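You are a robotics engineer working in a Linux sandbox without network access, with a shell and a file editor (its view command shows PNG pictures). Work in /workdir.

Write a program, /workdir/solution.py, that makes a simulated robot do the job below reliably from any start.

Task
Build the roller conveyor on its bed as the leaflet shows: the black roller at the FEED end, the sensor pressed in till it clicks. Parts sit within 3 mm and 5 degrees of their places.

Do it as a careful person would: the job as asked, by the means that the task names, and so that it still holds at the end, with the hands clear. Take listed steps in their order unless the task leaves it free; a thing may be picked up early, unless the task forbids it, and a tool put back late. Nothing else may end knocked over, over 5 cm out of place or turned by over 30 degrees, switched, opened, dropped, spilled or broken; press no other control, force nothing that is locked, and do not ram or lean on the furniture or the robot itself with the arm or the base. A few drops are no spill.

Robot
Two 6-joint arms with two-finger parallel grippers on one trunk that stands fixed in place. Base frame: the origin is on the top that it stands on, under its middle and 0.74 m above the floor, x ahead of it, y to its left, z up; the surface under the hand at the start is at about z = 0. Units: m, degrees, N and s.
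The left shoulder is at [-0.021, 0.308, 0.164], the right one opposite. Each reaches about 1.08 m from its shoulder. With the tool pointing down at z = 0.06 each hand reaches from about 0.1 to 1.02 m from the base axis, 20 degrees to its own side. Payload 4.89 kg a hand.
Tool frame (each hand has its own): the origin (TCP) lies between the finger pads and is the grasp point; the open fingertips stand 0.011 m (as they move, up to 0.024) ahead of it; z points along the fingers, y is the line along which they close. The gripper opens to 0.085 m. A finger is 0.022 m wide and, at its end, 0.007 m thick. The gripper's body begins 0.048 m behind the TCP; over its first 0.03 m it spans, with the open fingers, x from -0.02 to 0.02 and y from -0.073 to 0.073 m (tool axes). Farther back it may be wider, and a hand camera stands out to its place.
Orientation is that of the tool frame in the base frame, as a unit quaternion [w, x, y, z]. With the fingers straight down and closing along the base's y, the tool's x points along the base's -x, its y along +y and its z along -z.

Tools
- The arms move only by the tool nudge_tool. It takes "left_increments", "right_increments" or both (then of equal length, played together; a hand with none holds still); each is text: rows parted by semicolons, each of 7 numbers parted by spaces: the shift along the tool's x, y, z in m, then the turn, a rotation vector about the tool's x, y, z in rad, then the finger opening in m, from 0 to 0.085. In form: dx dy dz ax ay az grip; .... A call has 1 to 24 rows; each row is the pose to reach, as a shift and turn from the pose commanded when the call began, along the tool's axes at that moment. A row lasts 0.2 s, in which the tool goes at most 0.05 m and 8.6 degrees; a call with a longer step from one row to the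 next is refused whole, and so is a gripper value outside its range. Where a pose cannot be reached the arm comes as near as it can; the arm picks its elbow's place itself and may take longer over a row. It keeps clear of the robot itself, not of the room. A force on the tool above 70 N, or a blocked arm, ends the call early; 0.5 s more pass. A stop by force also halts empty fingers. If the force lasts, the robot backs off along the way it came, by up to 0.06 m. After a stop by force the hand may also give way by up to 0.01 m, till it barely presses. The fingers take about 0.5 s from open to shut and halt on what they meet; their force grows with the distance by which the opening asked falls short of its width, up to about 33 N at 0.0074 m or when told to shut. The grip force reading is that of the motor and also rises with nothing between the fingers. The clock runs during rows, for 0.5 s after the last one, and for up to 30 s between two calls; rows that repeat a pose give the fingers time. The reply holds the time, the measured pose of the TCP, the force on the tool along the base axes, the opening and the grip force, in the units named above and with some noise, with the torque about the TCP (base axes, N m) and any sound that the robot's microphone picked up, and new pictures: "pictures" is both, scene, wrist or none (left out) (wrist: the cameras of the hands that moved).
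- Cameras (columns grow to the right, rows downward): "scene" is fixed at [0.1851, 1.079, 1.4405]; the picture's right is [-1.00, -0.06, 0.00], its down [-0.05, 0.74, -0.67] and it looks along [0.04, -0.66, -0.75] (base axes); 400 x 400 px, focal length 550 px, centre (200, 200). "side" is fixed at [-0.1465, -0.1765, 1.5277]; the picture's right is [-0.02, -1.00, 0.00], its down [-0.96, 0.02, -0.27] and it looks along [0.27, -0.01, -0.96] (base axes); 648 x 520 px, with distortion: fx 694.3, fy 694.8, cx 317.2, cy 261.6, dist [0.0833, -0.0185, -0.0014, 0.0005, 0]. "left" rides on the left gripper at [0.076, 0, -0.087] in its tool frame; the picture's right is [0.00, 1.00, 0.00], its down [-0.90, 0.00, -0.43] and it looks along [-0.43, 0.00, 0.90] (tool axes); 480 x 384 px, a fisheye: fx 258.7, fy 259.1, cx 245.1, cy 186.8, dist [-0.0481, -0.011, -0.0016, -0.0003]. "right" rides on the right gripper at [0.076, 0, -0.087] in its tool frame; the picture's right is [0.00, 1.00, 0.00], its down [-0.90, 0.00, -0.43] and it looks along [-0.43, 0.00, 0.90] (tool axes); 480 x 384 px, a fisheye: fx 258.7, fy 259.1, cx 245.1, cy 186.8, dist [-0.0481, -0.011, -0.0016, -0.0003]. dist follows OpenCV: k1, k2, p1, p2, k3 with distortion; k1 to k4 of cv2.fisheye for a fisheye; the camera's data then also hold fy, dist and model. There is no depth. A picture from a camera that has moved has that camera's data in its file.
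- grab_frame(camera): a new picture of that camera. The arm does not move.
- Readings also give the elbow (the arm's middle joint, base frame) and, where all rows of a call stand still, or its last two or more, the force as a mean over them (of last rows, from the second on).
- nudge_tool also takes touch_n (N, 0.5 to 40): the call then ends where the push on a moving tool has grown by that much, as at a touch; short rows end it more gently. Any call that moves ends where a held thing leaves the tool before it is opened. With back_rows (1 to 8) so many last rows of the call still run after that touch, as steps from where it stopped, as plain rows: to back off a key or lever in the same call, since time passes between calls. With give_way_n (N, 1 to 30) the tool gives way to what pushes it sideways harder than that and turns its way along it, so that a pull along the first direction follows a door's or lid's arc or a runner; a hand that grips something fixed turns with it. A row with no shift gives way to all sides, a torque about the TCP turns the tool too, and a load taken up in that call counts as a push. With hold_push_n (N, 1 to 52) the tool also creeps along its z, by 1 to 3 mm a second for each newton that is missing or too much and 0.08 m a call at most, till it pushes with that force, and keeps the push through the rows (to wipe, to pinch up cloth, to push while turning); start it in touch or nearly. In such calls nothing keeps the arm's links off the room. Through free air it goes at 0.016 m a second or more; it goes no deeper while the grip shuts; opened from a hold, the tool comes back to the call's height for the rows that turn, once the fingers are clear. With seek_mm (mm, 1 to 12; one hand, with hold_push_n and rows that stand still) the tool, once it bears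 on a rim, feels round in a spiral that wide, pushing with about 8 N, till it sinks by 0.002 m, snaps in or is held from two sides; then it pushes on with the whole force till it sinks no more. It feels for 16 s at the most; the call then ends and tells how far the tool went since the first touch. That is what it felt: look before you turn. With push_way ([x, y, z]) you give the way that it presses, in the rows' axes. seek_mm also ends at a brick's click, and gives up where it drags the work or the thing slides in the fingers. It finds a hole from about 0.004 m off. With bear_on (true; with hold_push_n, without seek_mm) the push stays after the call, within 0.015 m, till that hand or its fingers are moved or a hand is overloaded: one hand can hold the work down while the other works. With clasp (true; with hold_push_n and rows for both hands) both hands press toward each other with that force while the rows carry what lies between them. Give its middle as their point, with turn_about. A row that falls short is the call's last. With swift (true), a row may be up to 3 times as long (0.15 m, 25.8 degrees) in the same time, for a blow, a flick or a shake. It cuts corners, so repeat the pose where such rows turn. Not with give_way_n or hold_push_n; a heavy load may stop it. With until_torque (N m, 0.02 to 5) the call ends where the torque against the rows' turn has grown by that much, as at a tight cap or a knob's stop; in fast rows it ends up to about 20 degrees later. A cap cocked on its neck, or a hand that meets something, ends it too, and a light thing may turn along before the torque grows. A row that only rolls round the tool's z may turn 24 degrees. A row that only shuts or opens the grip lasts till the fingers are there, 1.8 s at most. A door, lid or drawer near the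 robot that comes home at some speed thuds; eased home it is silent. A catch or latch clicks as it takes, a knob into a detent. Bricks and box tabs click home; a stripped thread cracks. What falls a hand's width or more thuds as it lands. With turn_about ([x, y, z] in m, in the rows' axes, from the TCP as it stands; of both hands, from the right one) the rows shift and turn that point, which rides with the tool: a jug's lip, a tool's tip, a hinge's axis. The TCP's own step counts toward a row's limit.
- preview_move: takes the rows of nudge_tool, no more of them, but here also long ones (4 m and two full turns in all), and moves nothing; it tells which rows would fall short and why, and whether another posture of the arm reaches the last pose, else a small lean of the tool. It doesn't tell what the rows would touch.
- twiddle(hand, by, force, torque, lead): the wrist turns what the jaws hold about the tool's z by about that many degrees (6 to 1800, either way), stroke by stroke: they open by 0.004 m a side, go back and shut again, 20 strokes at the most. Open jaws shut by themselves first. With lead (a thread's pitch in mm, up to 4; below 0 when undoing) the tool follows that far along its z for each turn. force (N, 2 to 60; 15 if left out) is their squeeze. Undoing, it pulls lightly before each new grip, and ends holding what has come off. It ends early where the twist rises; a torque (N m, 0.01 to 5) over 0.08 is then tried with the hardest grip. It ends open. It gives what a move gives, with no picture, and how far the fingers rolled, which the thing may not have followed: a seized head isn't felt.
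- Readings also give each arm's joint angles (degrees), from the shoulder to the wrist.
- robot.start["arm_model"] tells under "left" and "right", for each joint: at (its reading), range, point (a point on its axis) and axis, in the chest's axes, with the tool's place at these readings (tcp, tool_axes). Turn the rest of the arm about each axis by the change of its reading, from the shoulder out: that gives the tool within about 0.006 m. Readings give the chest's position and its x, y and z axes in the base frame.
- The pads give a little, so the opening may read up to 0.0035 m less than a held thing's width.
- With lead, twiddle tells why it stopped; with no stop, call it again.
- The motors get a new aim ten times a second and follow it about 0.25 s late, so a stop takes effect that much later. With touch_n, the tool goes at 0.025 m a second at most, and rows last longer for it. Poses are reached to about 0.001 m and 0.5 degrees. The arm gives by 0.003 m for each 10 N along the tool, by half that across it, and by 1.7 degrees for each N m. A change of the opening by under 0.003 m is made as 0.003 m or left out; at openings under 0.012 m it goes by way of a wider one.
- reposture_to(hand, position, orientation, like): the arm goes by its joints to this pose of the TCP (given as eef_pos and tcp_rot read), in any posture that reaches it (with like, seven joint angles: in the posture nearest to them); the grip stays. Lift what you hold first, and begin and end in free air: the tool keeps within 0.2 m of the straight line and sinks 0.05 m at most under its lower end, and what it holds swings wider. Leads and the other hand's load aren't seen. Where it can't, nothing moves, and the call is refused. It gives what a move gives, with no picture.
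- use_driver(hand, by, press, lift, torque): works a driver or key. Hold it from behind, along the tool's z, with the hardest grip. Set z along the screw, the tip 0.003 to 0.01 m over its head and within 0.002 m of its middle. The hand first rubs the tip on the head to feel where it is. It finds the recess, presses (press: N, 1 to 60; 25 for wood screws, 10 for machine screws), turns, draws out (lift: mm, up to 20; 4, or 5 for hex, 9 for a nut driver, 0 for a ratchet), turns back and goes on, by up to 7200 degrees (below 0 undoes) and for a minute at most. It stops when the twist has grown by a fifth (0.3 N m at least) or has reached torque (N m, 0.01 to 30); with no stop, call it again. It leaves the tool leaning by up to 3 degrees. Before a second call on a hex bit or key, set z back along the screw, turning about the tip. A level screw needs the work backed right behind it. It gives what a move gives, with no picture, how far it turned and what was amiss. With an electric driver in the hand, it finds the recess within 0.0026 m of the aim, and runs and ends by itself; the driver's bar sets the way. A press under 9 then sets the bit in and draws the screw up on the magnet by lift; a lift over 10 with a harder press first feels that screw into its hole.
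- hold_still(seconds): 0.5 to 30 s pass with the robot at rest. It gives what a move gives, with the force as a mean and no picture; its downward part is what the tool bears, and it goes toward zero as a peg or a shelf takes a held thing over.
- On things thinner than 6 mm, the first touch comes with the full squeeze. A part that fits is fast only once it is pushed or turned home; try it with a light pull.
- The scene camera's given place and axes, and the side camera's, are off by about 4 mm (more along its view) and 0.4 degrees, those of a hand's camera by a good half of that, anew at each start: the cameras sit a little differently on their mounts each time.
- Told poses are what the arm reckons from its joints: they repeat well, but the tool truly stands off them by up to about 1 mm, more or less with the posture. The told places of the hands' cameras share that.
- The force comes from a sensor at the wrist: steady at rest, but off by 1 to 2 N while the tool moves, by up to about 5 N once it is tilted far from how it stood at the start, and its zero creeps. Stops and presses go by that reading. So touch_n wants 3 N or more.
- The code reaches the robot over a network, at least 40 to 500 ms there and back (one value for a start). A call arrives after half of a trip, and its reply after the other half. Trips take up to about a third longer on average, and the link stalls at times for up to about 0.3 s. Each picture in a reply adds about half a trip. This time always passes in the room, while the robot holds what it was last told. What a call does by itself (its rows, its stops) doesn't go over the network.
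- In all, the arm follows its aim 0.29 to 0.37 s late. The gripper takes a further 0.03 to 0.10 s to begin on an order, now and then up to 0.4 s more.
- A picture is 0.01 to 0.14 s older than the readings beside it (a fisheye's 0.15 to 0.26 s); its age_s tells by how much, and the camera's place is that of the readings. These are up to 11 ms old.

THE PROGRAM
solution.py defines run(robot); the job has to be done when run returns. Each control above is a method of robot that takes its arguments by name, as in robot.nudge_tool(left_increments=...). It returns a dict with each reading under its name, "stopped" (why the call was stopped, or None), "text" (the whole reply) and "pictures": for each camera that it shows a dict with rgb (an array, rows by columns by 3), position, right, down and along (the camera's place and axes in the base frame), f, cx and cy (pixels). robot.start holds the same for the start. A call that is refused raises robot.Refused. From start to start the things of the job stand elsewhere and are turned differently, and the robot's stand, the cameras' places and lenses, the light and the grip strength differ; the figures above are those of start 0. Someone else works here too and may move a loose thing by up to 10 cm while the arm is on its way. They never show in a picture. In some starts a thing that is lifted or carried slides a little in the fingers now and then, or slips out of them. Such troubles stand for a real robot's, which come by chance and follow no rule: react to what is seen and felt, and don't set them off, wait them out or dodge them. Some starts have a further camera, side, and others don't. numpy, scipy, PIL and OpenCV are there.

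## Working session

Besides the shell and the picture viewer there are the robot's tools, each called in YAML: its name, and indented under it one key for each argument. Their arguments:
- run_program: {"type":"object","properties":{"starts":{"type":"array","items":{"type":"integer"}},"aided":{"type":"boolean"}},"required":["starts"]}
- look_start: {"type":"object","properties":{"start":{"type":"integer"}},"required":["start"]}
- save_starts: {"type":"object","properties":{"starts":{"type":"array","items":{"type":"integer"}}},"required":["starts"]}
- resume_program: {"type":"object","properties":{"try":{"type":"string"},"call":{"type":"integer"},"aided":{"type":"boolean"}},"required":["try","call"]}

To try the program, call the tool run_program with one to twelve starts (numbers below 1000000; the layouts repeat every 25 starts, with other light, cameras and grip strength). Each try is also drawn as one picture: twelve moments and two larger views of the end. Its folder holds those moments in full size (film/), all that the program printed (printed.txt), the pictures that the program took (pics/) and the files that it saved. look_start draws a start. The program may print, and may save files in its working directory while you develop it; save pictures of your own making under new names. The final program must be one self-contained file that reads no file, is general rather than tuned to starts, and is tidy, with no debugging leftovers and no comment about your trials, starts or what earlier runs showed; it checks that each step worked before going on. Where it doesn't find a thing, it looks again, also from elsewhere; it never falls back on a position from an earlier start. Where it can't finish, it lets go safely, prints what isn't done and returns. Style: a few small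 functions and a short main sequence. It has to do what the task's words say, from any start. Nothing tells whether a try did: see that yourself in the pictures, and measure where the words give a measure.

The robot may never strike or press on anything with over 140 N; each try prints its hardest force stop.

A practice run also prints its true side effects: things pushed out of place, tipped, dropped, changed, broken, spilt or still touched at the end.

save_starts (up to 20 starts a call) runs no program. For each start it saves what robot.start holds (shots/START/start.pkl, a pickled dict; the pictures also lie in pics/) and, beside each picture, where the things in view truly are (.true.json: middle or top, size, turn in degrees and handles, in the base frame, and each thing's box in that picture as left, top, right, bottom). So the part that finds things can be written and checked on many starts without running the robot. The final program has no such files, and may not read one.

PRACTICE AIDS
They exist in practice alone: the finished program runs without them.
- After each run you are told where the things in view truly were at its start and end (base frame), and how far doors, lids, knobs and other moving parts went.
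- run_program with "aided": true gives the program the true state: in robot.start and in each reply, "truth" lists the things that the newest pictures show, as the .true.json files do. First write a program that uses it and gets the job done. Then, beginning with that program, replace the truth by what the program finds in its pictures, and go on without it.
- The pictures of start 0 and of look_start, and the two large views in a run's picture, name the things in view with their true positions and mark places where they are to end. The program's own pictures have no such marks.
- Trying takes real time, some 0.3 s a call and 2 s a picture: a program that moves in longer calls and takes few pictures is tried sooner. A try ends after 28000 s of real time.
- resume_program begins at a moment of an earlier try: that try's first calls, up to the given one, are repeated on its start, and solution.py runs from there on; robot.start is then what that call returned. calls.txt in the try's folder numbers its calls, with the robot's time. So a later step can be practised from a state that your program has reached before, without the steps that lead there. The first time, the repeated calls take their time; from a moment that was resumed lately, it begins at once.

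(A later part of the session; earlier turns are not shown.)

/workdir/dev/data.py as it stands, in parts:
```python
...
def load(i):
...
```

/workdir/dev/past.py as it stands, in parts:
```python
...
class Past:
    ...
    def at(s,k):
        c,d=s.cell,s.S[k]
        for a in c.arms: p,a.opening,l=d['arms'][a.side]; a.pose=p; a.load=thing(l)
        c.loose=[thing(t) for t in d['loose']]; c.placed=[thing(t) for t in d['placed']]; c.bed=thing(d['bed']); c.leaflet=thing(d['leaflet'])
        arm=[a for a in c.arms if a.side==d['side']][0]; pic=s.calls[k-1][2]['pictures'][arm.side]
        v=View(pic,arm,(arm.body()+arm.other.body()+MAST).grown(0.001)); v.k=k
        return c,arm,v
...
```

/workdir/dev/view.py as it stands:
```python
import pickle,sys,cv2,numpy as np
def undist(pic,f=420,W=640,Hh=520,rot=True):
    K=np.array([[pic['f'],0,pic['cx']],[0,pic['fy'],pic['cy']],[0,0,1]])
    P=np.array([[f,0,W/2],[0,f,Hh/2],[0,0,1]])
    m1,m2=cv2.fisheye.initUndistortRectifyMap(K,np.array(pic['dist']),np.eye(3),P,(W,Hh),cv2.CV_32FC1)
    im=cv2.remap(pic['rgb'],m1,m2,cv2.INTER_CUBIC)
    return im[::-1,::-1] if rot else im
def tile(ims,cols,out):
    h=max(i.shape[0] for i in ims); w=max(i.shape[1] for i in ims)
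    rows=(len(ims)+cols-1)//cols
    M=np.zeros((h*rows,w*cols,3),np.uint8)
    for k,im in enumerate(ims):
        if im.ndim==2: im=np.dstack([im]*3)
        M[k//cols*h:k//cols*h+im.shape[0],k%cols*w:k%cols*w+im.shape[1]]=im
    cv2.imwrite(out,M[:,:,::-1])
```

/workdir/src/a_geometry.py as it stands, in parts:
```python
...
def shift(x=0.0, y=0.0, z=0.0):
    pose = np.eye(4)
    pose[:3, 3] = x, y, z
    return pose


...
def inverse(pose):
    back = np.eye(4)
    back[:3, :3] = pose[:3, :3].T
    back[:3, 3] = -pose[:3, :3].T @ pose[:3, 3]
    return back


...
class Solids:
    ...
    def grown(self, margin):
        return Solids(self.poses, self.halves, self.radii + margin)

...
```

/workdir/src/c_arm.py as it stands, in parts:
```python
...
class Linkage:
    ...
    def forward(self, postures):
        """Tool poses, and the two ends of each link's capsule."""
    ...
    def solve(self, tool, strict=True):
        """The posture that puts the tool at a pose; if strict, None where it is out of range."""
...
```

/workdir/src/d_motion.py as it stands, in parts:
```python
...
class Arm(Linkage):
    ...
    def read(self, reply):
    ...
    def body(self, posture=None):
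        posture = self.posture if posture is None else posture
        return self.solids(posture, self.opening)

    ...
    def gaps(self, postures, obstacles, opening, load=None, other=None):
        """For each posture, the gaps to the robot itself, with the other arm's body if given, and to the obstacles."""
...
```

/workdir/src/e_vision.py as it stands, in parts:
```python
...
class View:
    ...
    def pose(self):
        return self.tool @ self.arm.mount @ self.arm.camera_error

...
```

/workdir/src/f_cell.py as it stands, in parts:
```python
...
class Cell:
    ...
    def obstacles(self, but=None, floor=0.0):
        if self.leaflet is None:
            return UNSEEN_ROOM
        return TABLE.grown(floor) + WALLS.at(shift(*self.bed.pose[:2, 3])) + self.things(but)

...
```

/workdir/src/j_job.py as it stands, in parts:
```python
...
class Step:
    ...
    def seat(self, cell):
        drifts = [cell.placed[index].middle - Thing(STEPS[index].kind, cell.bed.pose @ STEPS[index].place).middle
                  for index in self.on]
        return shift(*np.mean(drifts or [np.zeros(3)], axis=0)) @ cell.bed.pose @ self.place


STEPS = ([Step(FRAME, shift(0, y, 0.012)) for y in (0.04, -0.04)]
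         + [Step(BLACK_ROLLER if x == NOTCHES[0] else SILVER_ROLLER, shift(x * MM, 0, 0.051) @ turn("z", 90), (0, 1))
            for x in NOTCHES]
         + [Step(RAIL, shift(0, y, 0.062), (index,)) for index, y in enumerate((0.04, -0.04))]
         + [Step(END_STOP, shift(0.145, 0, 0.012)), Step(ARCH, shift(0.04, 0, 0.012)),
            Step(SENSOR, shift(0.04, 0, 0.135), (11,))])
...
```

```bash
cd /workdir && python dev/brief.py 020
```

```text
== 020_start28
160 [silver r] in hand [0.0, 0.3, 1.2, -0.0, -2.8, 0.1] support 0.71 best 0.71
174 [silver r] route: none [0.04       0.03075508] [0.04       0.02149196] [-17. -14.  92.   0.  -0.  -0.] [ 65.  37.  86. -13.   8. -59.]
174 [silver r] route: none [0.04      0.0308391] [0.04       0.02149196] [-17. -14.  92.   0.  -0.  -0.] [ 65.  37.  86. -13.   8. 121.]
174 [silver r] route: none [0.04       0.03075508] [0.04       0.02149196] [-17. -14.  92.   0.  -0.  -0.] [ 65.  37.  86. -13.   8. -59.]
174 [silver r] route: none [0.04      0.0308391] [0.04       0.02149196] [-17. -14.  92.   0.  -0.  -0.] [ 65.  37.  86. -13.   8. 121.]
188 [silver r] down [-0.2, 1.0, -2.9, 0.2, -0.1, -0.1] [-0.5 -0.3  1.9]
196 [silver r] in hand [-0.0, 0.3, -0.2, -0.0, -2.5, 0.2] support 0.75 best 0.75
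217 [silver r] confirm silver roller support 0.41 share 0.49
279 [silver r] in hand [-0.1, -0.1, 0.3, 0.0, 0.0, -0.1] support 0.37 best 0.43
297 [guide ra] route: goal blocked 0.04 -0.0014
297 [guide ra] Setback: the right arm finds no way to its parking place.
312 [guide ra] in hand [-0.3, 0.6, -0.2, 0.0, 3.1, 0.0] support 0.72 best 0.72
315 [guide ra] lowered [-0.3 -0.7 13.2] [-0.6 -0.3  0.7]
315 [guide ra] pressed [ 0.4 -0.1  9.6] [-1.5 -2.8  7.6]
315 [guide ra] sought [-1.6 -2.1 -1.5] [3.1 4.7 8. ] 2.0164
336 [guide ra] STOP left stopped in row 8 (left hand): the held thing left the tool; the commanded pose is now the measured one [ 0.2667 -0.4322  0.06  ] 0.0
336 [guide ra] Setback: the guide rail slipped out of the fingers.
363 [guide ra] in hand [0.1, 0.6, 2.5, -0.0, 0.4, 0.1] support 0.92 best 0.94
387 [end stop] route: goal blocked 0.04 -0.0015
387 [end stop] Setback: the end stop does not go into its seat.
390 [end stop] in hand [-0.7, 0.1, 2.1, -0.0, -0.3, 0.1] support 0.89 best 0.89
413 [end stop] route: goal blocked 0.04 -0.0015
413 [end stop] Setback: the end stop does not go into its seat.
440 [end stop] in hand [-0.2, 0.4, 0.5, -0.1, -3.0, 0.3] support 0.72 best 0.74
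440 [end stop] route: goal blocked 0.04 -0.0015
440 [end stop] Setback: the end stop does not go into its seat.
443 [end stop] in hand [-0.8, 0.0, 3.0, 0.1, -0.4, 0.0] support 0.81 best 0.81
470 [end stop] hover [0.3, 1.8, -4.9, 2.0, 0.8, -1.2] support 0.59
475 [end stop] in hand [-0.6, 0.4, 11.3, -0.0, -7.2, 0.2] support 0.76 best 0.76
475 [end stop] route: goal blocked 0.04 -0.0015
475 [end stop] Setback: the end stop does not go into its seat.
496 [end stop] hover [0.4, -0.0, -3.4, 0.8, 0.3, 0.1] support 0.64
501 [end stop] in hand [0.3, 0.6, 9.5, -0.1, -2.9, 0.3] support 0.88 best 0.88
501 [end stop] route: goal blocked 0.04 -0.0015
501 [end stop] Setback: the end stop does not go into its seat.
520 [end stop] hover [1.3, -2.2, -3.7, -1.0, 0.6, 3.7] support 0.49
520 [end stop] confirm end stop support 0.47 share 0.92
520 [end stop] Setback: the fingers did not get hold of the end stop.
536 [end stop] confirm end stop support 0.28 share 0.96
536 [end stop] Setback: the end stop is no longer where it was seen.
548 [end stop] confirm end stop support 0.36 share 0.84
548 [end stop] Setback: the fingers did not get hold of the end stop.
567 [end stop] confirm end stop support 0.43 share 0.76
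572 [end stop] in hand [7.6, 0.5, 13.1, 0.1, 0.3, 0.3] support 0.68 best 0.72
572 [end stop] route: goal blocked 0.0397 -0.0015
572 [end stop] Setback: the end stop does not go into its seat.
593 [end stop] hover [4.1, -3.0, -2.2, -1.4, -2.0, -3.1] support 0.39
593 [end stop] confirm end stop support 0.18 share 0.90
593 [end stop] Setback: the end stop is no longer where it was seen.
593 [end stop] Stopped: the end stop is no longer where it was seen. Not done: end stop, sensor arch, sensor, the sensor's click.
== 020_start46
94 [side fra] in hand [-0.2, -0.2, 22.5, 0.0, 0.4, -0.1] support 0.92 best 0.92
97 [side fra] in hand [0.1, -0.0, 3.0, 0.0, 0.2, 0.1] support 0.91 best 0.91
121 [black ro] in hand [-0.2, -0.1, -0.2, -0.0, 0.0, -0.1] support 0.52 best 0.59
150 [silver r] in hand [-0.1, -0.2, -1.0, 0.0, 2.4, -0.2] support 0.78 best 0.78
174 [silver r] confirm silver roller support 0.46 share 0.44
179 [silver r] in hand [-0.8, -0.1, -2.8, -0.0, 0.1, -0.1] support 0.55 best 0.55
234 [silver r] confirm silver roller support 0.34 share 0.51
239 [silver r] in hand [-0.9, 0.2, -3.0, 0.0, -0.1, 0.1] support 0.61 best 0.61
266 [silver r] in hand [-0.2, 0.1, 0.1, -0.0, 0.1, 0.0] support 0.47 best 0.51
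294 [guide ra] route: none [0.02797764 0.04      ] [0.01212734 0.03710271] [ 76. -27. 155.   0.  -0.  40.] [ 48.  10. 111.  -0.   0.  42.]
294 [guide ra] Setback: the guide rail does not go into its seat.
307 [guide ra] STOP right stopped in row 12 (right hand): the arm was blocked; the commanded pose is now the measured one [-0.011  -0.1764  0.09  ] 0.034
307 [guide ra] NOTE the right forearm leant on something, up to 30 N
307 [guide ra] Setback: the right arm stopped on its way: stopped in row 12 (right hand): the arm was blocked; the commanded pose is now the measured one.
307 [guide ra] NOTE the right forearm leant on something, up to 17 N
316 [guide ra] route: goal blocked 0.04 -0.1007
316 [guide ra] Setback: the right arm finds no way to its parking place.
322 [guide ra] route: goal blocked 0.04 0.0035
322 [guide ra] route: goal blocked 0.04 0.0035
322 [guide ra] route: goal blocked 0.04 -0.1007
322 [guide ra] Setback: the right arm finds no way to its parking place.
330 [guide ra] route: goal blocked 0.04 -0.1007
330 [guide ra] Setback: the right arm finds no way to its parking place.
361 [guide ra] route: goal blocked 0.04 -0.1966
361 [guide ra] Setback: the right arm finds no way to its parking place.
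367 [guide ra] route: goal blocked 0.04 -0.1966
367 [guide ra] Setback: the right arm finds no way to its parking place.
373 [guide ra] route: goal blocked 0.04 -0.1966
373 [guide ra] Setback: the right arm finds no way to its parking place.
379 [guide ra] route: goal blocked 0.04 -0.1966
379 [guide ra] Setback: the right arm finds no way to its parking place.
394 [guide ra] in hand [0.6, -0.2, -2.2, -0.0, -0.3, -0.0] support 1.00 best 1.00
397 [guide ra] in hand [-3.5, 0.1, 11.3, -0.1, -7.1, 0.2] support 0.67 best 0.67
397 [guide ra] lowered [ 0.1 -0.8 22.6] [-0.7  0.   1.3]
397 [guide ra] pressed [ 0.1 -1.6 16.1] [-0.2 -1.9  4.6]
404 [guide ra] lowered [ 0.3 -0.2 -3.3] [-1.3 -3.2  5.4]
429 [end stop] in hand [-0.2, 0.1, 0.1, 0.2, -7.0, 0.1] support 0.66 best 0.68
432 [end stop] in hand [-0.1, -0.2, 0.3, 0.0, 7.0, -0.1] support 1.00 best 1.00
432 [end stop] lowered [-0.5 -0.8 13. ] [-0.5  0.1  0.8]
432 [end stop] pressed [-0.4 -0.3 12.9] [-3.7 -3.8  9.2]
432 [end stop] STOP right stopped in row 8 (right hand): it sank and bears again, or is held from two sides; the commanded pose is now the measured one [ 0.2593 -0.0974  0.0797] 0.012
432 [end stop] sought [-1.  -2.5  3.3] [-0.4  0.3  0.6] 0.9505
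489 [sensor] bed [1.8, -0.4, -0.0, -0.0, 0.0, 0.2] 0.76
495 [sensor] NOTE heard: snap
512 [sensor] The conveyor is built and the sensor has clicked.
```

View /workdir/runs/020_start28/film.png

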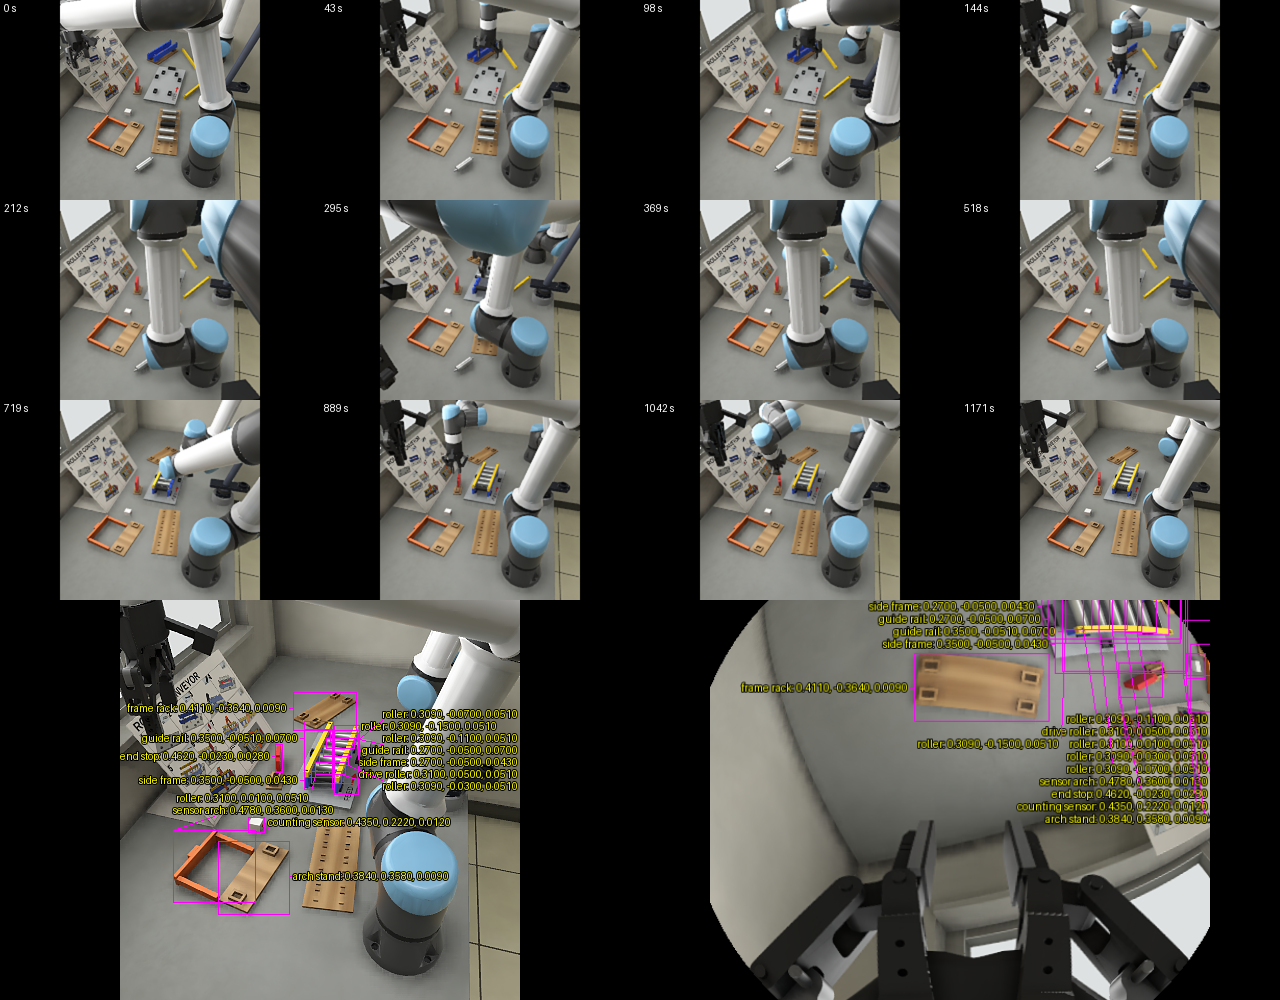

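```bash
cd /workdir && cat dev/past.py dev/calls.py dev/pics.py dev/t22.py; cat > dev/t23.py <<'EOF'
from past import *
P=Past('020_start28')
c,arm,v=P.at(387)
print(arm.side,[(t.kind.name,np.round(t.middle,3)) for t in c.loose], arm.load and arm.load.kind.name)
from j_job import *
st=STEPS[10]
for twin in st.kind.twins:
    goal=shift(z=0.049)@st.seat(c)@twin@inverse(arm.load.pose)
    q=arm.solve(goal)
    if q is None: continue
    print(np.degrees(q).round())
    for name,s in [('table',TABLE.grown(HOLDER_HEIGHT)),('walls',WALLS.at(shift(*c.bed.pose[:2,3]))),('tent',TENT.at(c.leaflet.pose).grown(0.01))]+[(t.kind.name,t.solids) for t in [c.bed,*c.loose,*c.placed]]:
        print(name,arm.gaps([q],s,arm.opening,arm.load.solids)[1],end='; ')
    print()
EOF
cd dev && python t23.py; cd ..; grep -n "lean" runs/020_start28/printed.txt | tail -12
```

```text
"""Past(run).at(k) -> (cell, arm, view) as they were at the snap of call k"""
import sys,pickle; sys.path[:0]=['/workdir/dev','/workdir/src']
from j_job import *
from view import tile
KINDS={k.name:k for k in [*KIT,BED,LEAFLET]}
def thing(t): return t and Thing(KINDS[t[0]],t[1].copy(),t[2])
class Past:
    def __init__(s,run):
        s.start,s.calls=pickle.load(open(f'/workdir/runs/{run}/rec.pkl','rb')); s.S=pickle.load(open(f'/workdir/runs/{run}/states.pkl','rb'))
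        s.cell=Cell(s); s.keys=[k for k in s.S if k!='cal']
        for a in s.cell.arms: a.camera_error,a.white=s.S['cal'][a.side]
    def at(s,k):
        c,d=s.cell,s.S[k]
        for a in c.arms: p,a.opening,l=d['arms'][a.side]; a.pose=p; a.load=thing(l)
        c.loose=[thing(t) for t in d['loose']]; c.placed=[thing(t) for t in d['placed']]; c.bed=thing(d['bed']); c.leaflet=thing(d['leaflet'])
        arm=[a for a in c.arms if a.side==d['side']][0]; pic=s.calls[k-1][2]['pictures'][arm.side]
        v=View(pic,arm,(arm.body()+arm.other.body()+MAST).grown(0.001)); v.k=k
        return c,arm,v
def overlay(things,v,label='',screens=Solids(),size=480,zoom=True):
    px=[v.pixels(apply(t.pose,visible_edges(t.kind,v,inverse(v.pose)@t.pose,screens)[0])) for t in things]
    allpx=np.concatenate(px) if px and zoom else np.zeros((0,2))
    if not len(allpx): allpx=np.array([[15,15.],[465,369]])
    lo,hi=allpx.min(0),allpx.max(0); c=(lo+hi)/2; z=size/max((hi-lo).max()+30,90)
    A=np.array([[-z,0,size/2+z*c[0]],[0,-z,size/2+z*c[1]]])
    im=cv2.warpAffine(np.uint8(np.clip(v.image/v.arm.white*170,0,255)),A,(size,size),flags=cv2.INTER_CUBIC)
    for p,col in zip(px,itertools.cycle([(0,255,0),(255,0,255),(255,255,0),(0,255,255)])):
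        for u,w in p@A[:,:2].T+A[:,2]: cv2.circle(im,(int(round(u)),int(round(w))),1,col,-1)
    cv2.putText(im,f'{v.k} {label}',(4,16),0,0.5,(255,255,0),1); return im
def sheet(ims,cols=3): tile(ims,cols,'/workdir/dev/v.png')
import pickle,sys,numpy as np
s,c=pickle.load(open(f'/workdir/runs/{sys.argv[1]}/rec.pkl','rb'))
lo,hi=int(sys.argv[2]),int(sys.argv[3])
for i,(n,k,r) in enumerate(c):
    if lo<=i+1<=hi:
        side='left' if 'left_increments' in k or k.get('camera')=='left' else 'right'
        if n=='nudge_tool' and not isinstance(r,str):
            extra=[l for l in r['text'].split('\n') if not l.startswith(('time_s','left','right','chest'))]
            print(i+1,r['time_s'],side,len(k[side+'_increments'].split(';')),{a:b for a,b in k.items() if 'incr' not in a and a!='push_way'},r[side+'_eef_pos'],r[side+'_grip_width'],r[side+'_ft_force'],[e[:170] for e in extra])
        elif n!='preview_move': print(i+1,n,side)
import pickle,sys,numpy as np,cv2
from view import tile
s,c=pickle.load(open(f'/workdir/runs/{sys.argv[1]}/rec.pkl','rb'))
ims=[]
for k in sys.argv[2:]:
    p=list(c[int(k)-1][2]['pictures'].values())[0]; im=np.ascontiguousarray(p['rgb'][::-1,::-1]); cv2.putText(im,k,(4,16),0,0.6,(255,255,0),2); ims.append(im)
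tile(ims,3,'/workdir/dev/v.png')
from past import *
ims=[]
for arg in sys.argv[1:]:
    run,ks=arg.split(':'); P=Past(run)
    for k in map(int,ks.split(',')):
        c,arm,v=P.at(k)
        if arm.load: t=[Thing(arm.load.kind,arm.pose@arm.load.pose)]
        else: t=[min(c.loose,key=lambda t:np.linalg.norm(t.middle-arm.pose[:3,3]))]
        ims.append(overlay(t,v,run,size=400))
sheet(ims,3)
left [('sensor arch', array([0.501, 0.356, 0.015])), ('sensor', array([0.435, 0.223, 0.013])), ('silver roller', array([0.131, 0.366, 0.015])), ('guide rail', array([ 0.336, -0.098,  0.09 ]))] end stop
[ -56.   27.   87.    0.    0. -124.]
table [0.04]; walls [0.04]; tent [0.04]; bed [0.03701221]; sensor arch [0.04]; sensor [0.04]; silver roller [0.04]; guide rail [-0.00153279]; side frame [0.01907726]; side frame [0.01913171]; black roller [0.04]; silver roller [0.04]; silver roller [0.04]; silver roller [0.04]; silver roller [0.04]; silver roller [0.02852627]; guide rail [0.01400961]; guide rail [0.01470079]; 
[-56.  27.  87.   0.   0.  56.]
table [0.04]; walls [0.04]; tent [0.04]; bed [0.03701221]; sensor arch [0.04]; sensor [0.04]; silver roller [0.04]; guide rail [-0.00153279]; side frame [0.01907726]; side frame [0.01913171]; black roller [0.04]; silver roller [0.04]; silver roller [0.04]; silver roller [0.04]; silver roller [0.04]; silver roller [0.02852627]; guide rail [0.01400961]; guide rail [0.01470079]; 
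146:  left lean 3 0.034 0.034 0.3 [-0.08   0.     0.028]
155:  left lean 4 0.034 0.034 0.3 [-0.08   0.     0.028]
169:  left lean 1 0.034 0.034 0.3 [-0.    -0.     0.077]
180:  right lean 1 0.034 0.034 0.3 [-0.    -0.     0.077]
191:  right lean 1 0.034 0.034 0.3 [-0.    -0.     0.077]
203:  left lean 2 0.034 0.034 0.3 [-0.    -0.     0.077]
214:  left lean 2 0.034 0.034 0.3 [-0.    -0.     0.077]
225:  right lean 3 0.034 0.034 0.3 [-0.    -0.     0.077]
233:  right lean 2 0.034 0.034 0.3 [-0.    -0.     0.077]
239:  left lean 2 0.034 0.034 0.3 [-0.    -0.     0.077]
247:  left lean 29 0.034 0.034 -0.5 [0.    0.002 0.062]
258:  left lean 1 0.078 0.078 0.3 [-0.     0.     0.064]
```

```bash
cd /workdir && sed -n '140,215p' runs/020_start28/printed.txt | cut -c1-220; python dev/calls.py 020_start46 290 312 | cut -c1-330
```

```text
    sought [-1.6 -2.1 -1.5] [3.1 4.7 8. ] 2.0164
      #323    bed [0.7, -0.1, 0.0, 0.0, 0.0, -0.3] 0.74
    placed guide rail [-0.7, 0.5, 0.5, -0.0, 0.1, -0.4] 1.7 support 0.82
guide rail
      #326      #329    look guide rail [ 0.227 -0.362  0.009] 0.19 2 [([0.228, -0.362, 0.01], 0.85)]
    lookalikes [0.85, 0.66]
  left lean 3 0.034 0.034 0.3 [-0.08   0.     0.028]
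      #336    hover [-0.1, -0.3, 0.1, -0.9, 0.0, 0.0] support 0.81
    confirm guide rail support 0.59 share 0.98
    down [-0.5, 0.0, -0.3, 0.2, -0.2, -0.1] [1.3 1.3 0.8]
    grip 0.0123 [-0.5, 0.0, -0.4, 0.1, -0.3, -0.1] [0.7 0.9 0.8]
    STOP left stopped in row 8 (left hand): the held thing left the tool; the commanded pose is now the measured one [ 0.2667 -0.4322  0.06  ] 0.0
Setback: the guide rail slipped out of the fingers.
      #348      #351    look guide rail [ 0.228 -0.362  0.02 ] 0.19 2 [([0.2306, -0.3632, 0.0121], 0.93), ([0.3359, -0.098, 0.0901], 0.74)]
    lookalikes [0.93, 0.46]
  left lean 4 0.034 0.034 0.3 [-0.08   0.     0.028]
      #358    hover [0.2, -0.0, 0.0, 0.9, -0.6, 0.0] support 0.84
    confirm guide rail support 0.61 share 0.97
    down [0.1, -0.3, -0.4, -0.0, -0.2, 0.2] [0.4 0.8 1. ]
    grip 0.0123 [0.1, -0.3, -0.5, -0.0, -0.2, 0.1] [0.9 0.7 0.7]
      #363    in hand [0.1, 0.6, 2.5, -0.0, 0.4, 0.1] support 0.92 best 0.94
      #366    in hand [-0.1, 0.0, -0.8, -0.0, 0.1, -0.1] support 0.97 best 0.97
    bed [0.6, 0.9, 0.1, -0.0, -0.0, -0.1] 0.73
    lowered [ 0.2 -0.4  1.8] [ 0.6 -0.1  1.5]
      #372    bed [0.2, 0.1, 0.0, 0.0, 0.0, -0.1] 0.77
    placed guide rail [-0.1, 0.2, 0.5, -0.0, 0.1, 0.1] 0.7 support 0.89
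end stop
      #375      #378    look end stop [0.45  0.044 0.045] 0.13 2 [([0.45, 0.0433, 0.0443], 0.79)]
    lookalikes [0.79]
  left lean 1 0.034 0.034 0.3 [-0.    -0.     0.077]
      #382    hover [0.1, -0.1, 0.0, -0.0, -0.0, -0.0] support 0.84
    confirm end stop support 0.97 share 1.00
    down [0.3, -0.1, 0.1, -0.0, 0.4, -0.1] [0.6 1.2 1.1]
    grip 0.0121 [0.2, -0.1, -0.1, -0.1, 0.3, -0.1] [0.7 1.  1.2]
      #387    in hand [-0.5, 0.3, 0.2, -0.1, -0.2, 0.2] support 0.79 best 0.86
    route: goal blocked 0.04 -0.0015
Setback: the end stop does not go into its seat.
      #390    in hand [-0.7, 0.1, 2.1, -0.0, -0.3, 0.1] support 0.89 best 0.89
      #398      #401    look end stop [0.45  0.044 0.042] 0.13 2 [([0.4492, 0.0449, 0.0441], 0.82)]
    lookalikes [0.82]
  right lean 1 0.034 0.034 0.3 [-0.    -0.     0.077]
      #408    hover [0.0, 0.1, -0.3, -0.1, -0.2, 0.4] support 0.80
    confirm end stop support 0.86 share 0.99
    down [-0.2, -0.4, -0.3, 0.1, -0.2, 0.0] [-0.3 -0.5  0.4]
    grip 0.0121 [-0.2, -0.4, -0.4, 0.1, -0.2, 0.0] [-0.3 -0.1  0.9]
      #413    in hand [-0.4, 0.1, -0.5, 0.3, -0.3, 0.1] support 0.69 best 0.74
    route: goal blocked 0.04 -0.0015
Setback: the end stop does not go into its seat.
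      #416    in hand [-0.3, 0.1, -0.1, 0.3, -0.0, 0.1] support 0.80 best 0.80
      #426      #429    look end stop [0.449 0.045 0.044] 0.13 2 [([0.4486, 0.0449, 0.0447], 0.85)]
    lookalikes [0.85]
  right lean 1 0.034 0.034 0.3 [-0.    -0.     0.077]
      #435    hover [0.1, 0.6, 0.1, 0.5, 0.1, -0.2] support 0.83
    confirm end stop support 0.84 share 0.99
    down [-0.4, -0.3, -0.2, 0.0, -0.1, 0.1] [-0.3  0.   0.3]
    grip 0.0121 [-0.4, -0.2, -0.4, -0.1, -0.1, 0.1] [-0.1  0.1  1. ]
      #440    in hand [-0.2, 0.4, 0.5, -0.1, -3.0, 0.3] support 0.72 best 0.74
    route: goal blocked 0.04 -0.0015
Setback: the end stop does not go into its seat.
      #443    in hand [-0.8, 0.0, 3.0, 0.1, -0.4, 0.0] support 0.81 best 0.81
      #453      #456    look end stop [0.449 0.045 0.05 ] 0.13 2 [([0.4574, -0.0079, 0.0416], 0.41)]
      #461      #464    look end stop [ 0.457 -0.008  0.042] 0.13 2 [([0.4589, -0.0135, 0.0391], 0.6)]
    lookalikes [0.6]
  left lean 2 0.034 0.034 0.3 [-0.    -0.     0.077]
      #470    hover [0.3, 1.8, -4.9, 2.0, 0.8, -1.2] support 0.59
    confirm end stop support 0.51 share 0.99
    down [-0.3, -0.0, -0.1, -0.2, 0.2, 0.1] [0.3 0.5 0.6]
    grip 0.0121 [-0.4, 0.3, -0.4, 0.0, 0.2, 0.1] [0.7 0.5 0.8]
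      #475    in hand [-0.6, 0.4, 11.3, -0.0, -7.2, 0.2] support 0.76 best 0.76
    route: goal blocked 0.04 -0.0015
Setback: the end stop does not go into its seat.
      #478    in hand [0.1, 0.1, -0.2, -0.0, -0.1, 0.0] support 0.81 best 0.81
      #487      #490    look end stop [ 0.46  -0.012  0.034] 0.13 2 [([0.4566, -0.0223, 0.0391], 0.6)]
    lookalikes [0.6]
  left lean 2 0.034 0.034 0.3 [-0.    -0.     0.077]
      #496    hover [0.4, -0.0, -3.4, 0.8, 0.3, 0.1] support 0.64
290 606.4 right 5 {'touch_n': 6} [-0.0179, -0.1782, 0.0612] 0.034 [-0.1, -0.1, 0.1] []
291 609.3 right 10 {'touch_n': 6} [-0.0177, -0.1782, 0.032] 0.034 [-0.5, 0.7, 0.3] []
292 611.5 right 4 {} [-0.0179, -0.1781, 0.0312] 0.012 [-0.9, 0.8, -0.1] []
293 614.0 right 8 {} [-0.0178, -0.1783, 0.0611] 0.012 [0.0, 1.0, -0.5] []
294 grab_frame right
296 619.6 right 5 {} [-0.0179, -0.1779, 0.0802] 0.012 [0.1, 0.4, -1.1] []
297 grab_frame right
298 622.3 right 5 {} [-0.0176, -0.1781, 0.079] 0.012 [-0.3, 0.5, -0.6] []
299 627.1 right 22 {'touch_n': 4} [-0.0176, -0.1785, 0.0324] 0.012 [-0.5, 0.0, 0.4] ["stopped in row 20 (right hand): the force on the tool changed by as much as was asked; the commanded pose now lies on the row's line, as far along as the tool got"]
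300 629.0 right 4 {} [-0.0175, -0.1784, 0.0325] 0.024 [-0.6, 0.0, 0.5] []
301 631.5 right 8 {} [-0.0177, -0.1785, 0.0776] 0.024 [-0.4, 0.4, -0.1] []
303 635.9 right 14 {} [-0.1124, -0.1783, 0.1818] 0.024 [0.3, 0.8, 0.8] []
304 grab_frame right
306 640.5 right 14 {} [0.0367, -0.1781, 0.1985] 0.024 [-0.5, 0.8, -0.8] []
307 grab_frame right
308 643.8 right 4 {} [0.0367, -0.1781, 0.1984] 0.034 [-0.7, 0.4, -0.8] []
310 647.4 right 14 {} [-0.011, -0.1764, 0.09] 0.034 [-0.3, 0.5, 0.0] ['the right forearm leant on something, up to 30 N', 'stops so far: 1', 'stopped in row 12 (right hand): the arm was blocked; the commanded pose is now the measured one']
312 651.7 right 13 {} [-0.1116, -0.1778, 0.1812] 0.034 [0.2, 1.1, 0.7] ['the right forearm leant on something, up to 17 N', 'stops so far: 1']
```

View /workdir/runs/020_start46/film.png

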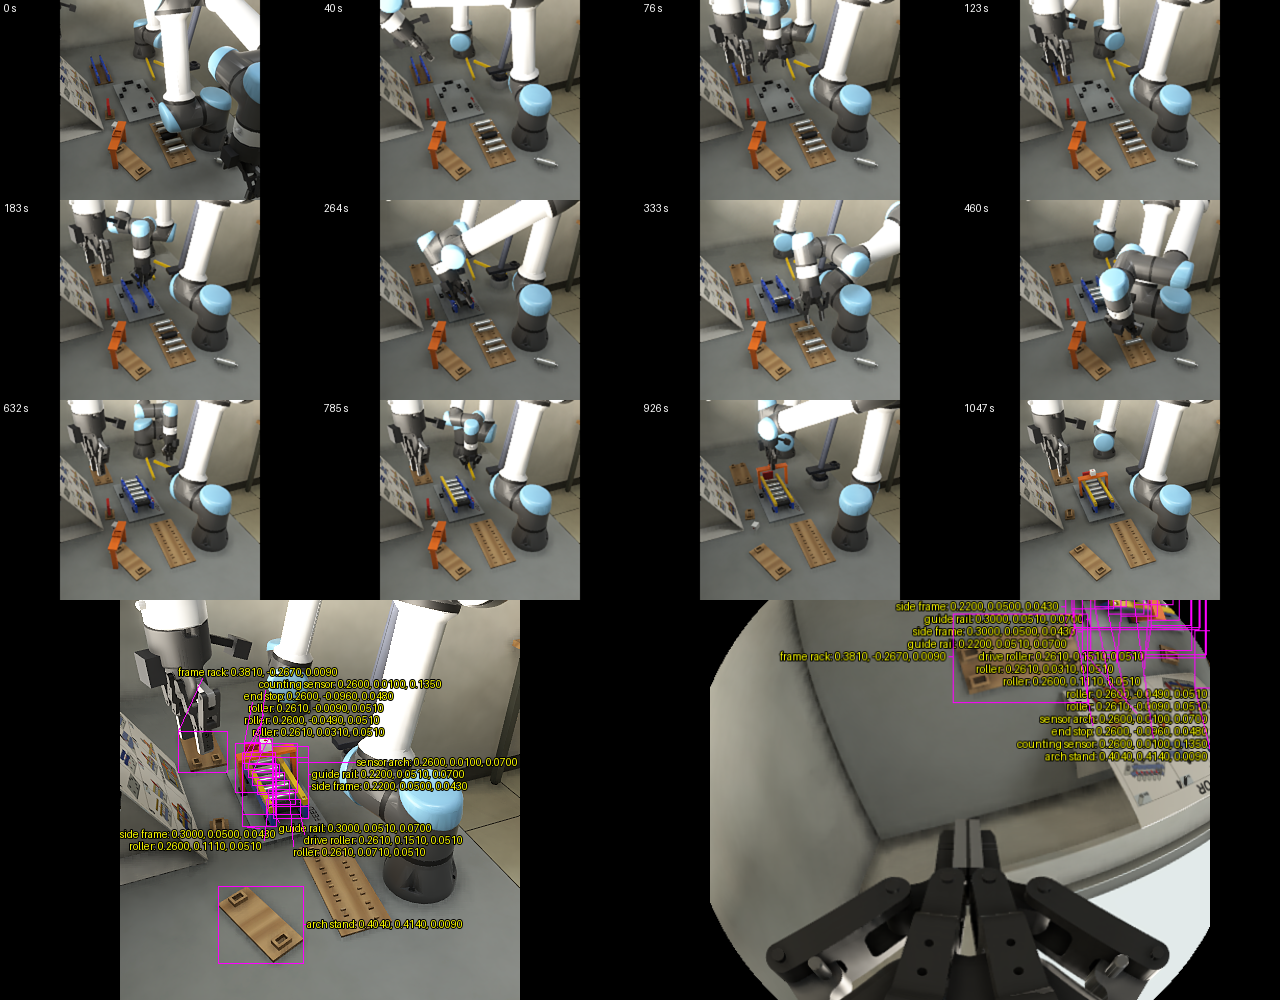

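```bash
cd /workdir/dev && cat > t24.py <<'EOF'
from past import *
P=Past('020_start46')
c,arm,v=P.at(307)
np.set_printoptions(precision=3,suppress=True,linewidth=200)
for k in (289,290,291,293,296,301,303,306,310,312):
    n,kw,r=P.calls[k-1]
    if n!='nudge_tool': continue
    arm.read(r); arm.other.read(r)
    q=arm.posture; tools,links=arm.forward([q])
    print(k,arm.pose[:3,3],np.degrees(q).round(),r['right_joint angles'],'elbow',r['right_elbow'],'model',links[4][0][0],arm.gaps([q],c.obstacles(),arm.opening,other=arm.other.body()), r['right_wrist_torque'], r['right_ft_force'])
print(P.calls[308][2]['text'][:300])
print(P.calls[309][1])
print(P.calls[309][2]['text'])
n,kw,r=P.calls[309]; arm.read(r); tools,links=arm.forward([arm.posture]); print(links[:,:,0])
EOF
python t24.py; grep -n "lean" ../runs/020_start46/printed.txt | sed -n '9,16p'; ls ../runs/020_start46/film ../runs/020_start46/pics | head -50
```

```text
290 [-0.018 -0.178  0.061] [ 76. -27. 155.   0.  -0.  40.] [76.3, -27.2, 0.0, 154.7, 127.4, 90.2, -40.4] elbow [0.007, -0.6072, 0.542] model [ 0.007 -0.607  0.542] (array([0.04]), array([0.022])) [0.0, -0.01, 0.02] [-0.1, -0.1, 0.1]
291 [-0.018 -0.178  0.032] [ 76. -21. 158.   0.  -0.  40.] [76.3, -20.6, 0.0, 157.8, 137.1, 90.2, -40.4] elbow [0.018, -0.5638, 0.5621] model [ 0.018 -0.564  0.562] (array([0.04]), array([0.009])) [-0.12, -0.08, 0.01] [-0.5, 0.7, 0.3]
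293 [-0.018 -0.178  0.061] [ 76. -27. 155.   0.  -0.  40.] [76.3, -27.2, 0.0, 154.7, 127.4, 90.2, -40.4] elbow [0.007, -0.6071, 0.542] model [ 0.007 -0.607  0.542] (array([0.04]), array([0.018])) [-0.14, 0.01, -0.02] [0.0, 1.0, -0.5]
296 [-0.018 -0.178  0.08 ] [ 76. -31. 153.  -0.  -0.  40.] [76.2, -30.6, 0.0, 152.6, 122.2, 90.2, -40.5] elbow [0.0023, -0.6289, 0.5299] model [ 0.002 -0.629  0.53 ] (array([0.04]), array([0.006])) [-0.08, 0.01, -0.03] [0.1, 0.4, -1.1]
301 [-0.018 -0.178  0.078] [ 76. -31. 153.  -0.   0.  41.] [75.9, -30.8, 0.0, 153.2, 122.9, 89.9, -40.7] elbow [-0.0001, -0.6289, 0.5291] model [ 0.    -0.629  0.529] (array([0.04]), array([0.006])) [-0.08, -0.04, -0.01] [-0.4, 0.4, -0.1]
303 [-0.112 -0.178  0.182] [114. -19. 130.   8. -18.  64.] [114.3, -19.2, 0.0, 130.4, 102.9, 108.4, -64.3] elbow [0.1109, -0.55, 0.565] model [ 0.111 -0.55   0.565] (array([0.04]), array([0.022])) [-0.12, 0.1, -0.08] [0.3, 0.8, 0.8]
306 [ 0.037 -0.178  0.199] [ 41. -39. 135.  20.  16. 142.] [40.5, -38.7, 0.0, 135.1, 76.7, 74.4, -142.1] elbow [-0.147, -0.5871, 0.4959] model [-0.146 -0.587  0.496] (array([0.04]), array([0.04])) [-0.1, 0.0, 0.11] [-0.5, 0.8, -0.8]
310 [-0.011 -0.176  0.09 ] [ 75. -31. 151.   1.  -0.  50.] [74.7, -31.2, 0.0, 150.8, 118.7, 90.3, -50.0] elbow [-0.0051, -0.6311, 0.528] model [-0.004 -0.631  0.527] (array([0.04]), array([0.004])) [-0.09, -0.04, 0.0] [-0.3, 0.5, 0.0]
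312 [-0.112 -0.178  0.181] [114. -19. 131.   8. -18.  65.] [113.8, -19.3, 0.0, 130.5, 103.0, 108.0, -64.9] elbow [0.1099, -0.552, 0.5649] model [ 0.11  -0.552  0.565] (array([0.04]), array([0.022])) [-0.16, 0.09, -0.07] [0.2, 1.1, 0.7]
every row is in reach
{'right_increments': '0.00165 -0.00022 0.00681 -0.01302 0.02257 0.05034 0.03400;0.00452 -0.00080 0.02031 -0.03175 0.07067 0.15124 0.03400;0.00674 -0.00152 0.03362 -0.03986 0.12154 0.25219 0.03400;0.00826 -0.00228 0.04669 -0.03698 0.17344 0.35292 0.03400;0.00907 -0.00298 0.05946 -0.02303 0.22454 0.45316 0.03400;0.00915 -0.00353 0.07190 0.00177 0.27303 0.55265 0.03400;0.00850 -0.00383 0.08392 0.03689 0.31711 0.65119 0.03400;0.00713 -0.00378 0.09549 0.08156 0.35506 0.74856 0.03400;0.00511 -0.00331 0.10654 0.13459 0.38540 0.84463 0.03400;0.00247 -0.00235 0.11702 0.19467 0.40682 0.93926 0.03400;-0.00071 -0.00083 0.12688 0.26026 0.41827 1.03238 0.03400;-0.00247 0.00014 0.13157 0.29458 0.42016 1.07837 0.03400;-0.00247 0.00014 0.13157 0.29458 0.42016 1.07837 0.03400;-0.00247 0.00014 0.13157 0.29458 0.42016 1.07837 0.03400'}
time_s: 647.4
left_eef_pos: [0.4604, 0.403, 0.4198]
left_tcp_rot: [0.0, -0.149, 0.989, 0.002]
left_ft_force: [0.4, -1.8, 0.1]
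left_wrist_torque: [0.25, 0.05, 0.01]
left_grip_width: 0.0292
left_finger_force: 0.0
left_joint angles: [-17.0, -14.2, 0.0, 91.5, 77.3, 90.2, 0.1]
left_elbow: [-0.038, 0.3828, 0.5759]
right_eef_pos: [-0.011, -0.1764, 0.09]
right_tcp_rot: [0.007, 0.886, -0.463, 0.005]
right_ft_force: [-0.3, 0.5, 0.0]
right_wrist_torque: [-0.09, -0.04, 0.0]
right_grip_width: 0.034
right_finger_force: 0.1
right_joint angles: [74.7, -31.2, 0.0, 150.8, 118.7, 90.3, -50.0]
right_elbow: [-0.0051, -0.6311, 0.528]
right joints allow a turn about the tool's z of: [220.0, -120.0]
the right forearm leant on something, up to 30 N
chest position: [0.0001, -0.0001, 0.1639]
chest axes: [[1.0, 0.0, 0.0], [0.0, 1.0, 0.0], [0.0, 0.0, 1.0]]
stops so far: 1
stopped in row 12 (right hand): the arm was blocked; the commanded pose is now the measured one
[[[ 0.06  -0.42   0.064]
  [ 0.06  -0.42   0.184]]

 [[ 0.023 -0.41   0.164]
  [-0.092 -0.379  0.164]]

 [[-0.073 -0.384  0.164]
  [-0.127 -0.584  0.506]]

 [[-0.024 -0.626  0.527]
  [-0.139 -0.594  0.527]]

 [[-0.004 -0.631  0.527]
  [ 0.085 -0.302  0.334]]

 [[ 0.104 -0.307  0.334]
  [-0.031 -0.271  0.334]]

 [[-0.04  -0.278  0.334]
  [-0.009 -0.163  0.332]]

 [[-0.012 -0.172  0.352]
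  [-0.011 -0.174  0.212]]]
117:  right lean 0 0.034 0.034 0.3 [-0.     0.     0.031]
128:  right lean 3 0.034 0.034 0.3 [-0.     0.     0.034]
130:    NOTE the right forearm leant on something, up to 30 N
132:    NOTE the right forearm leant on something, up to 17 N
135:  left lean 15 0.034 0.034 1.2 [-0.006  0.     0.03 ]
140:  right lean 3 0.034 0.034 0.3 [-0.     0.     0.034]
142:  right lean 3 0.034 0.034 0.3 [-0.     0.     0.034]
144:  left lean 15 0.034 0.034 1.2 [-0.005  0.     0.027]
../runs/020_start46/film:
00_0s.png
01_40s.png
02_76s.png
03_123s.png
04_183s.png
05_264s.png
06_333s.png
07_460s.png
08_632s.png
09_785s.png
10_926s.png
11_1047s.png

../runs/020_start46/pics:
000_left.json
000_left.png
000_right.json
000_right.png
000_scene.json
000_scene.png
000_side.json
000_side.png
006_left.json
006_left.png
010_left.json
010_left.png
013_right.json
013_right.png
017_right.json
017_right.png
020_right.json
020_right.png
024_right.json
024_right.png
028_left.json
028_left.png
031_left.json
031_left.png
039_left.json
039_left.png
043_left.json
043_left.png
047_left.json
047_left.png
050_left.json
050_left.png
058_right.json
058_right.png
061_right.json
```

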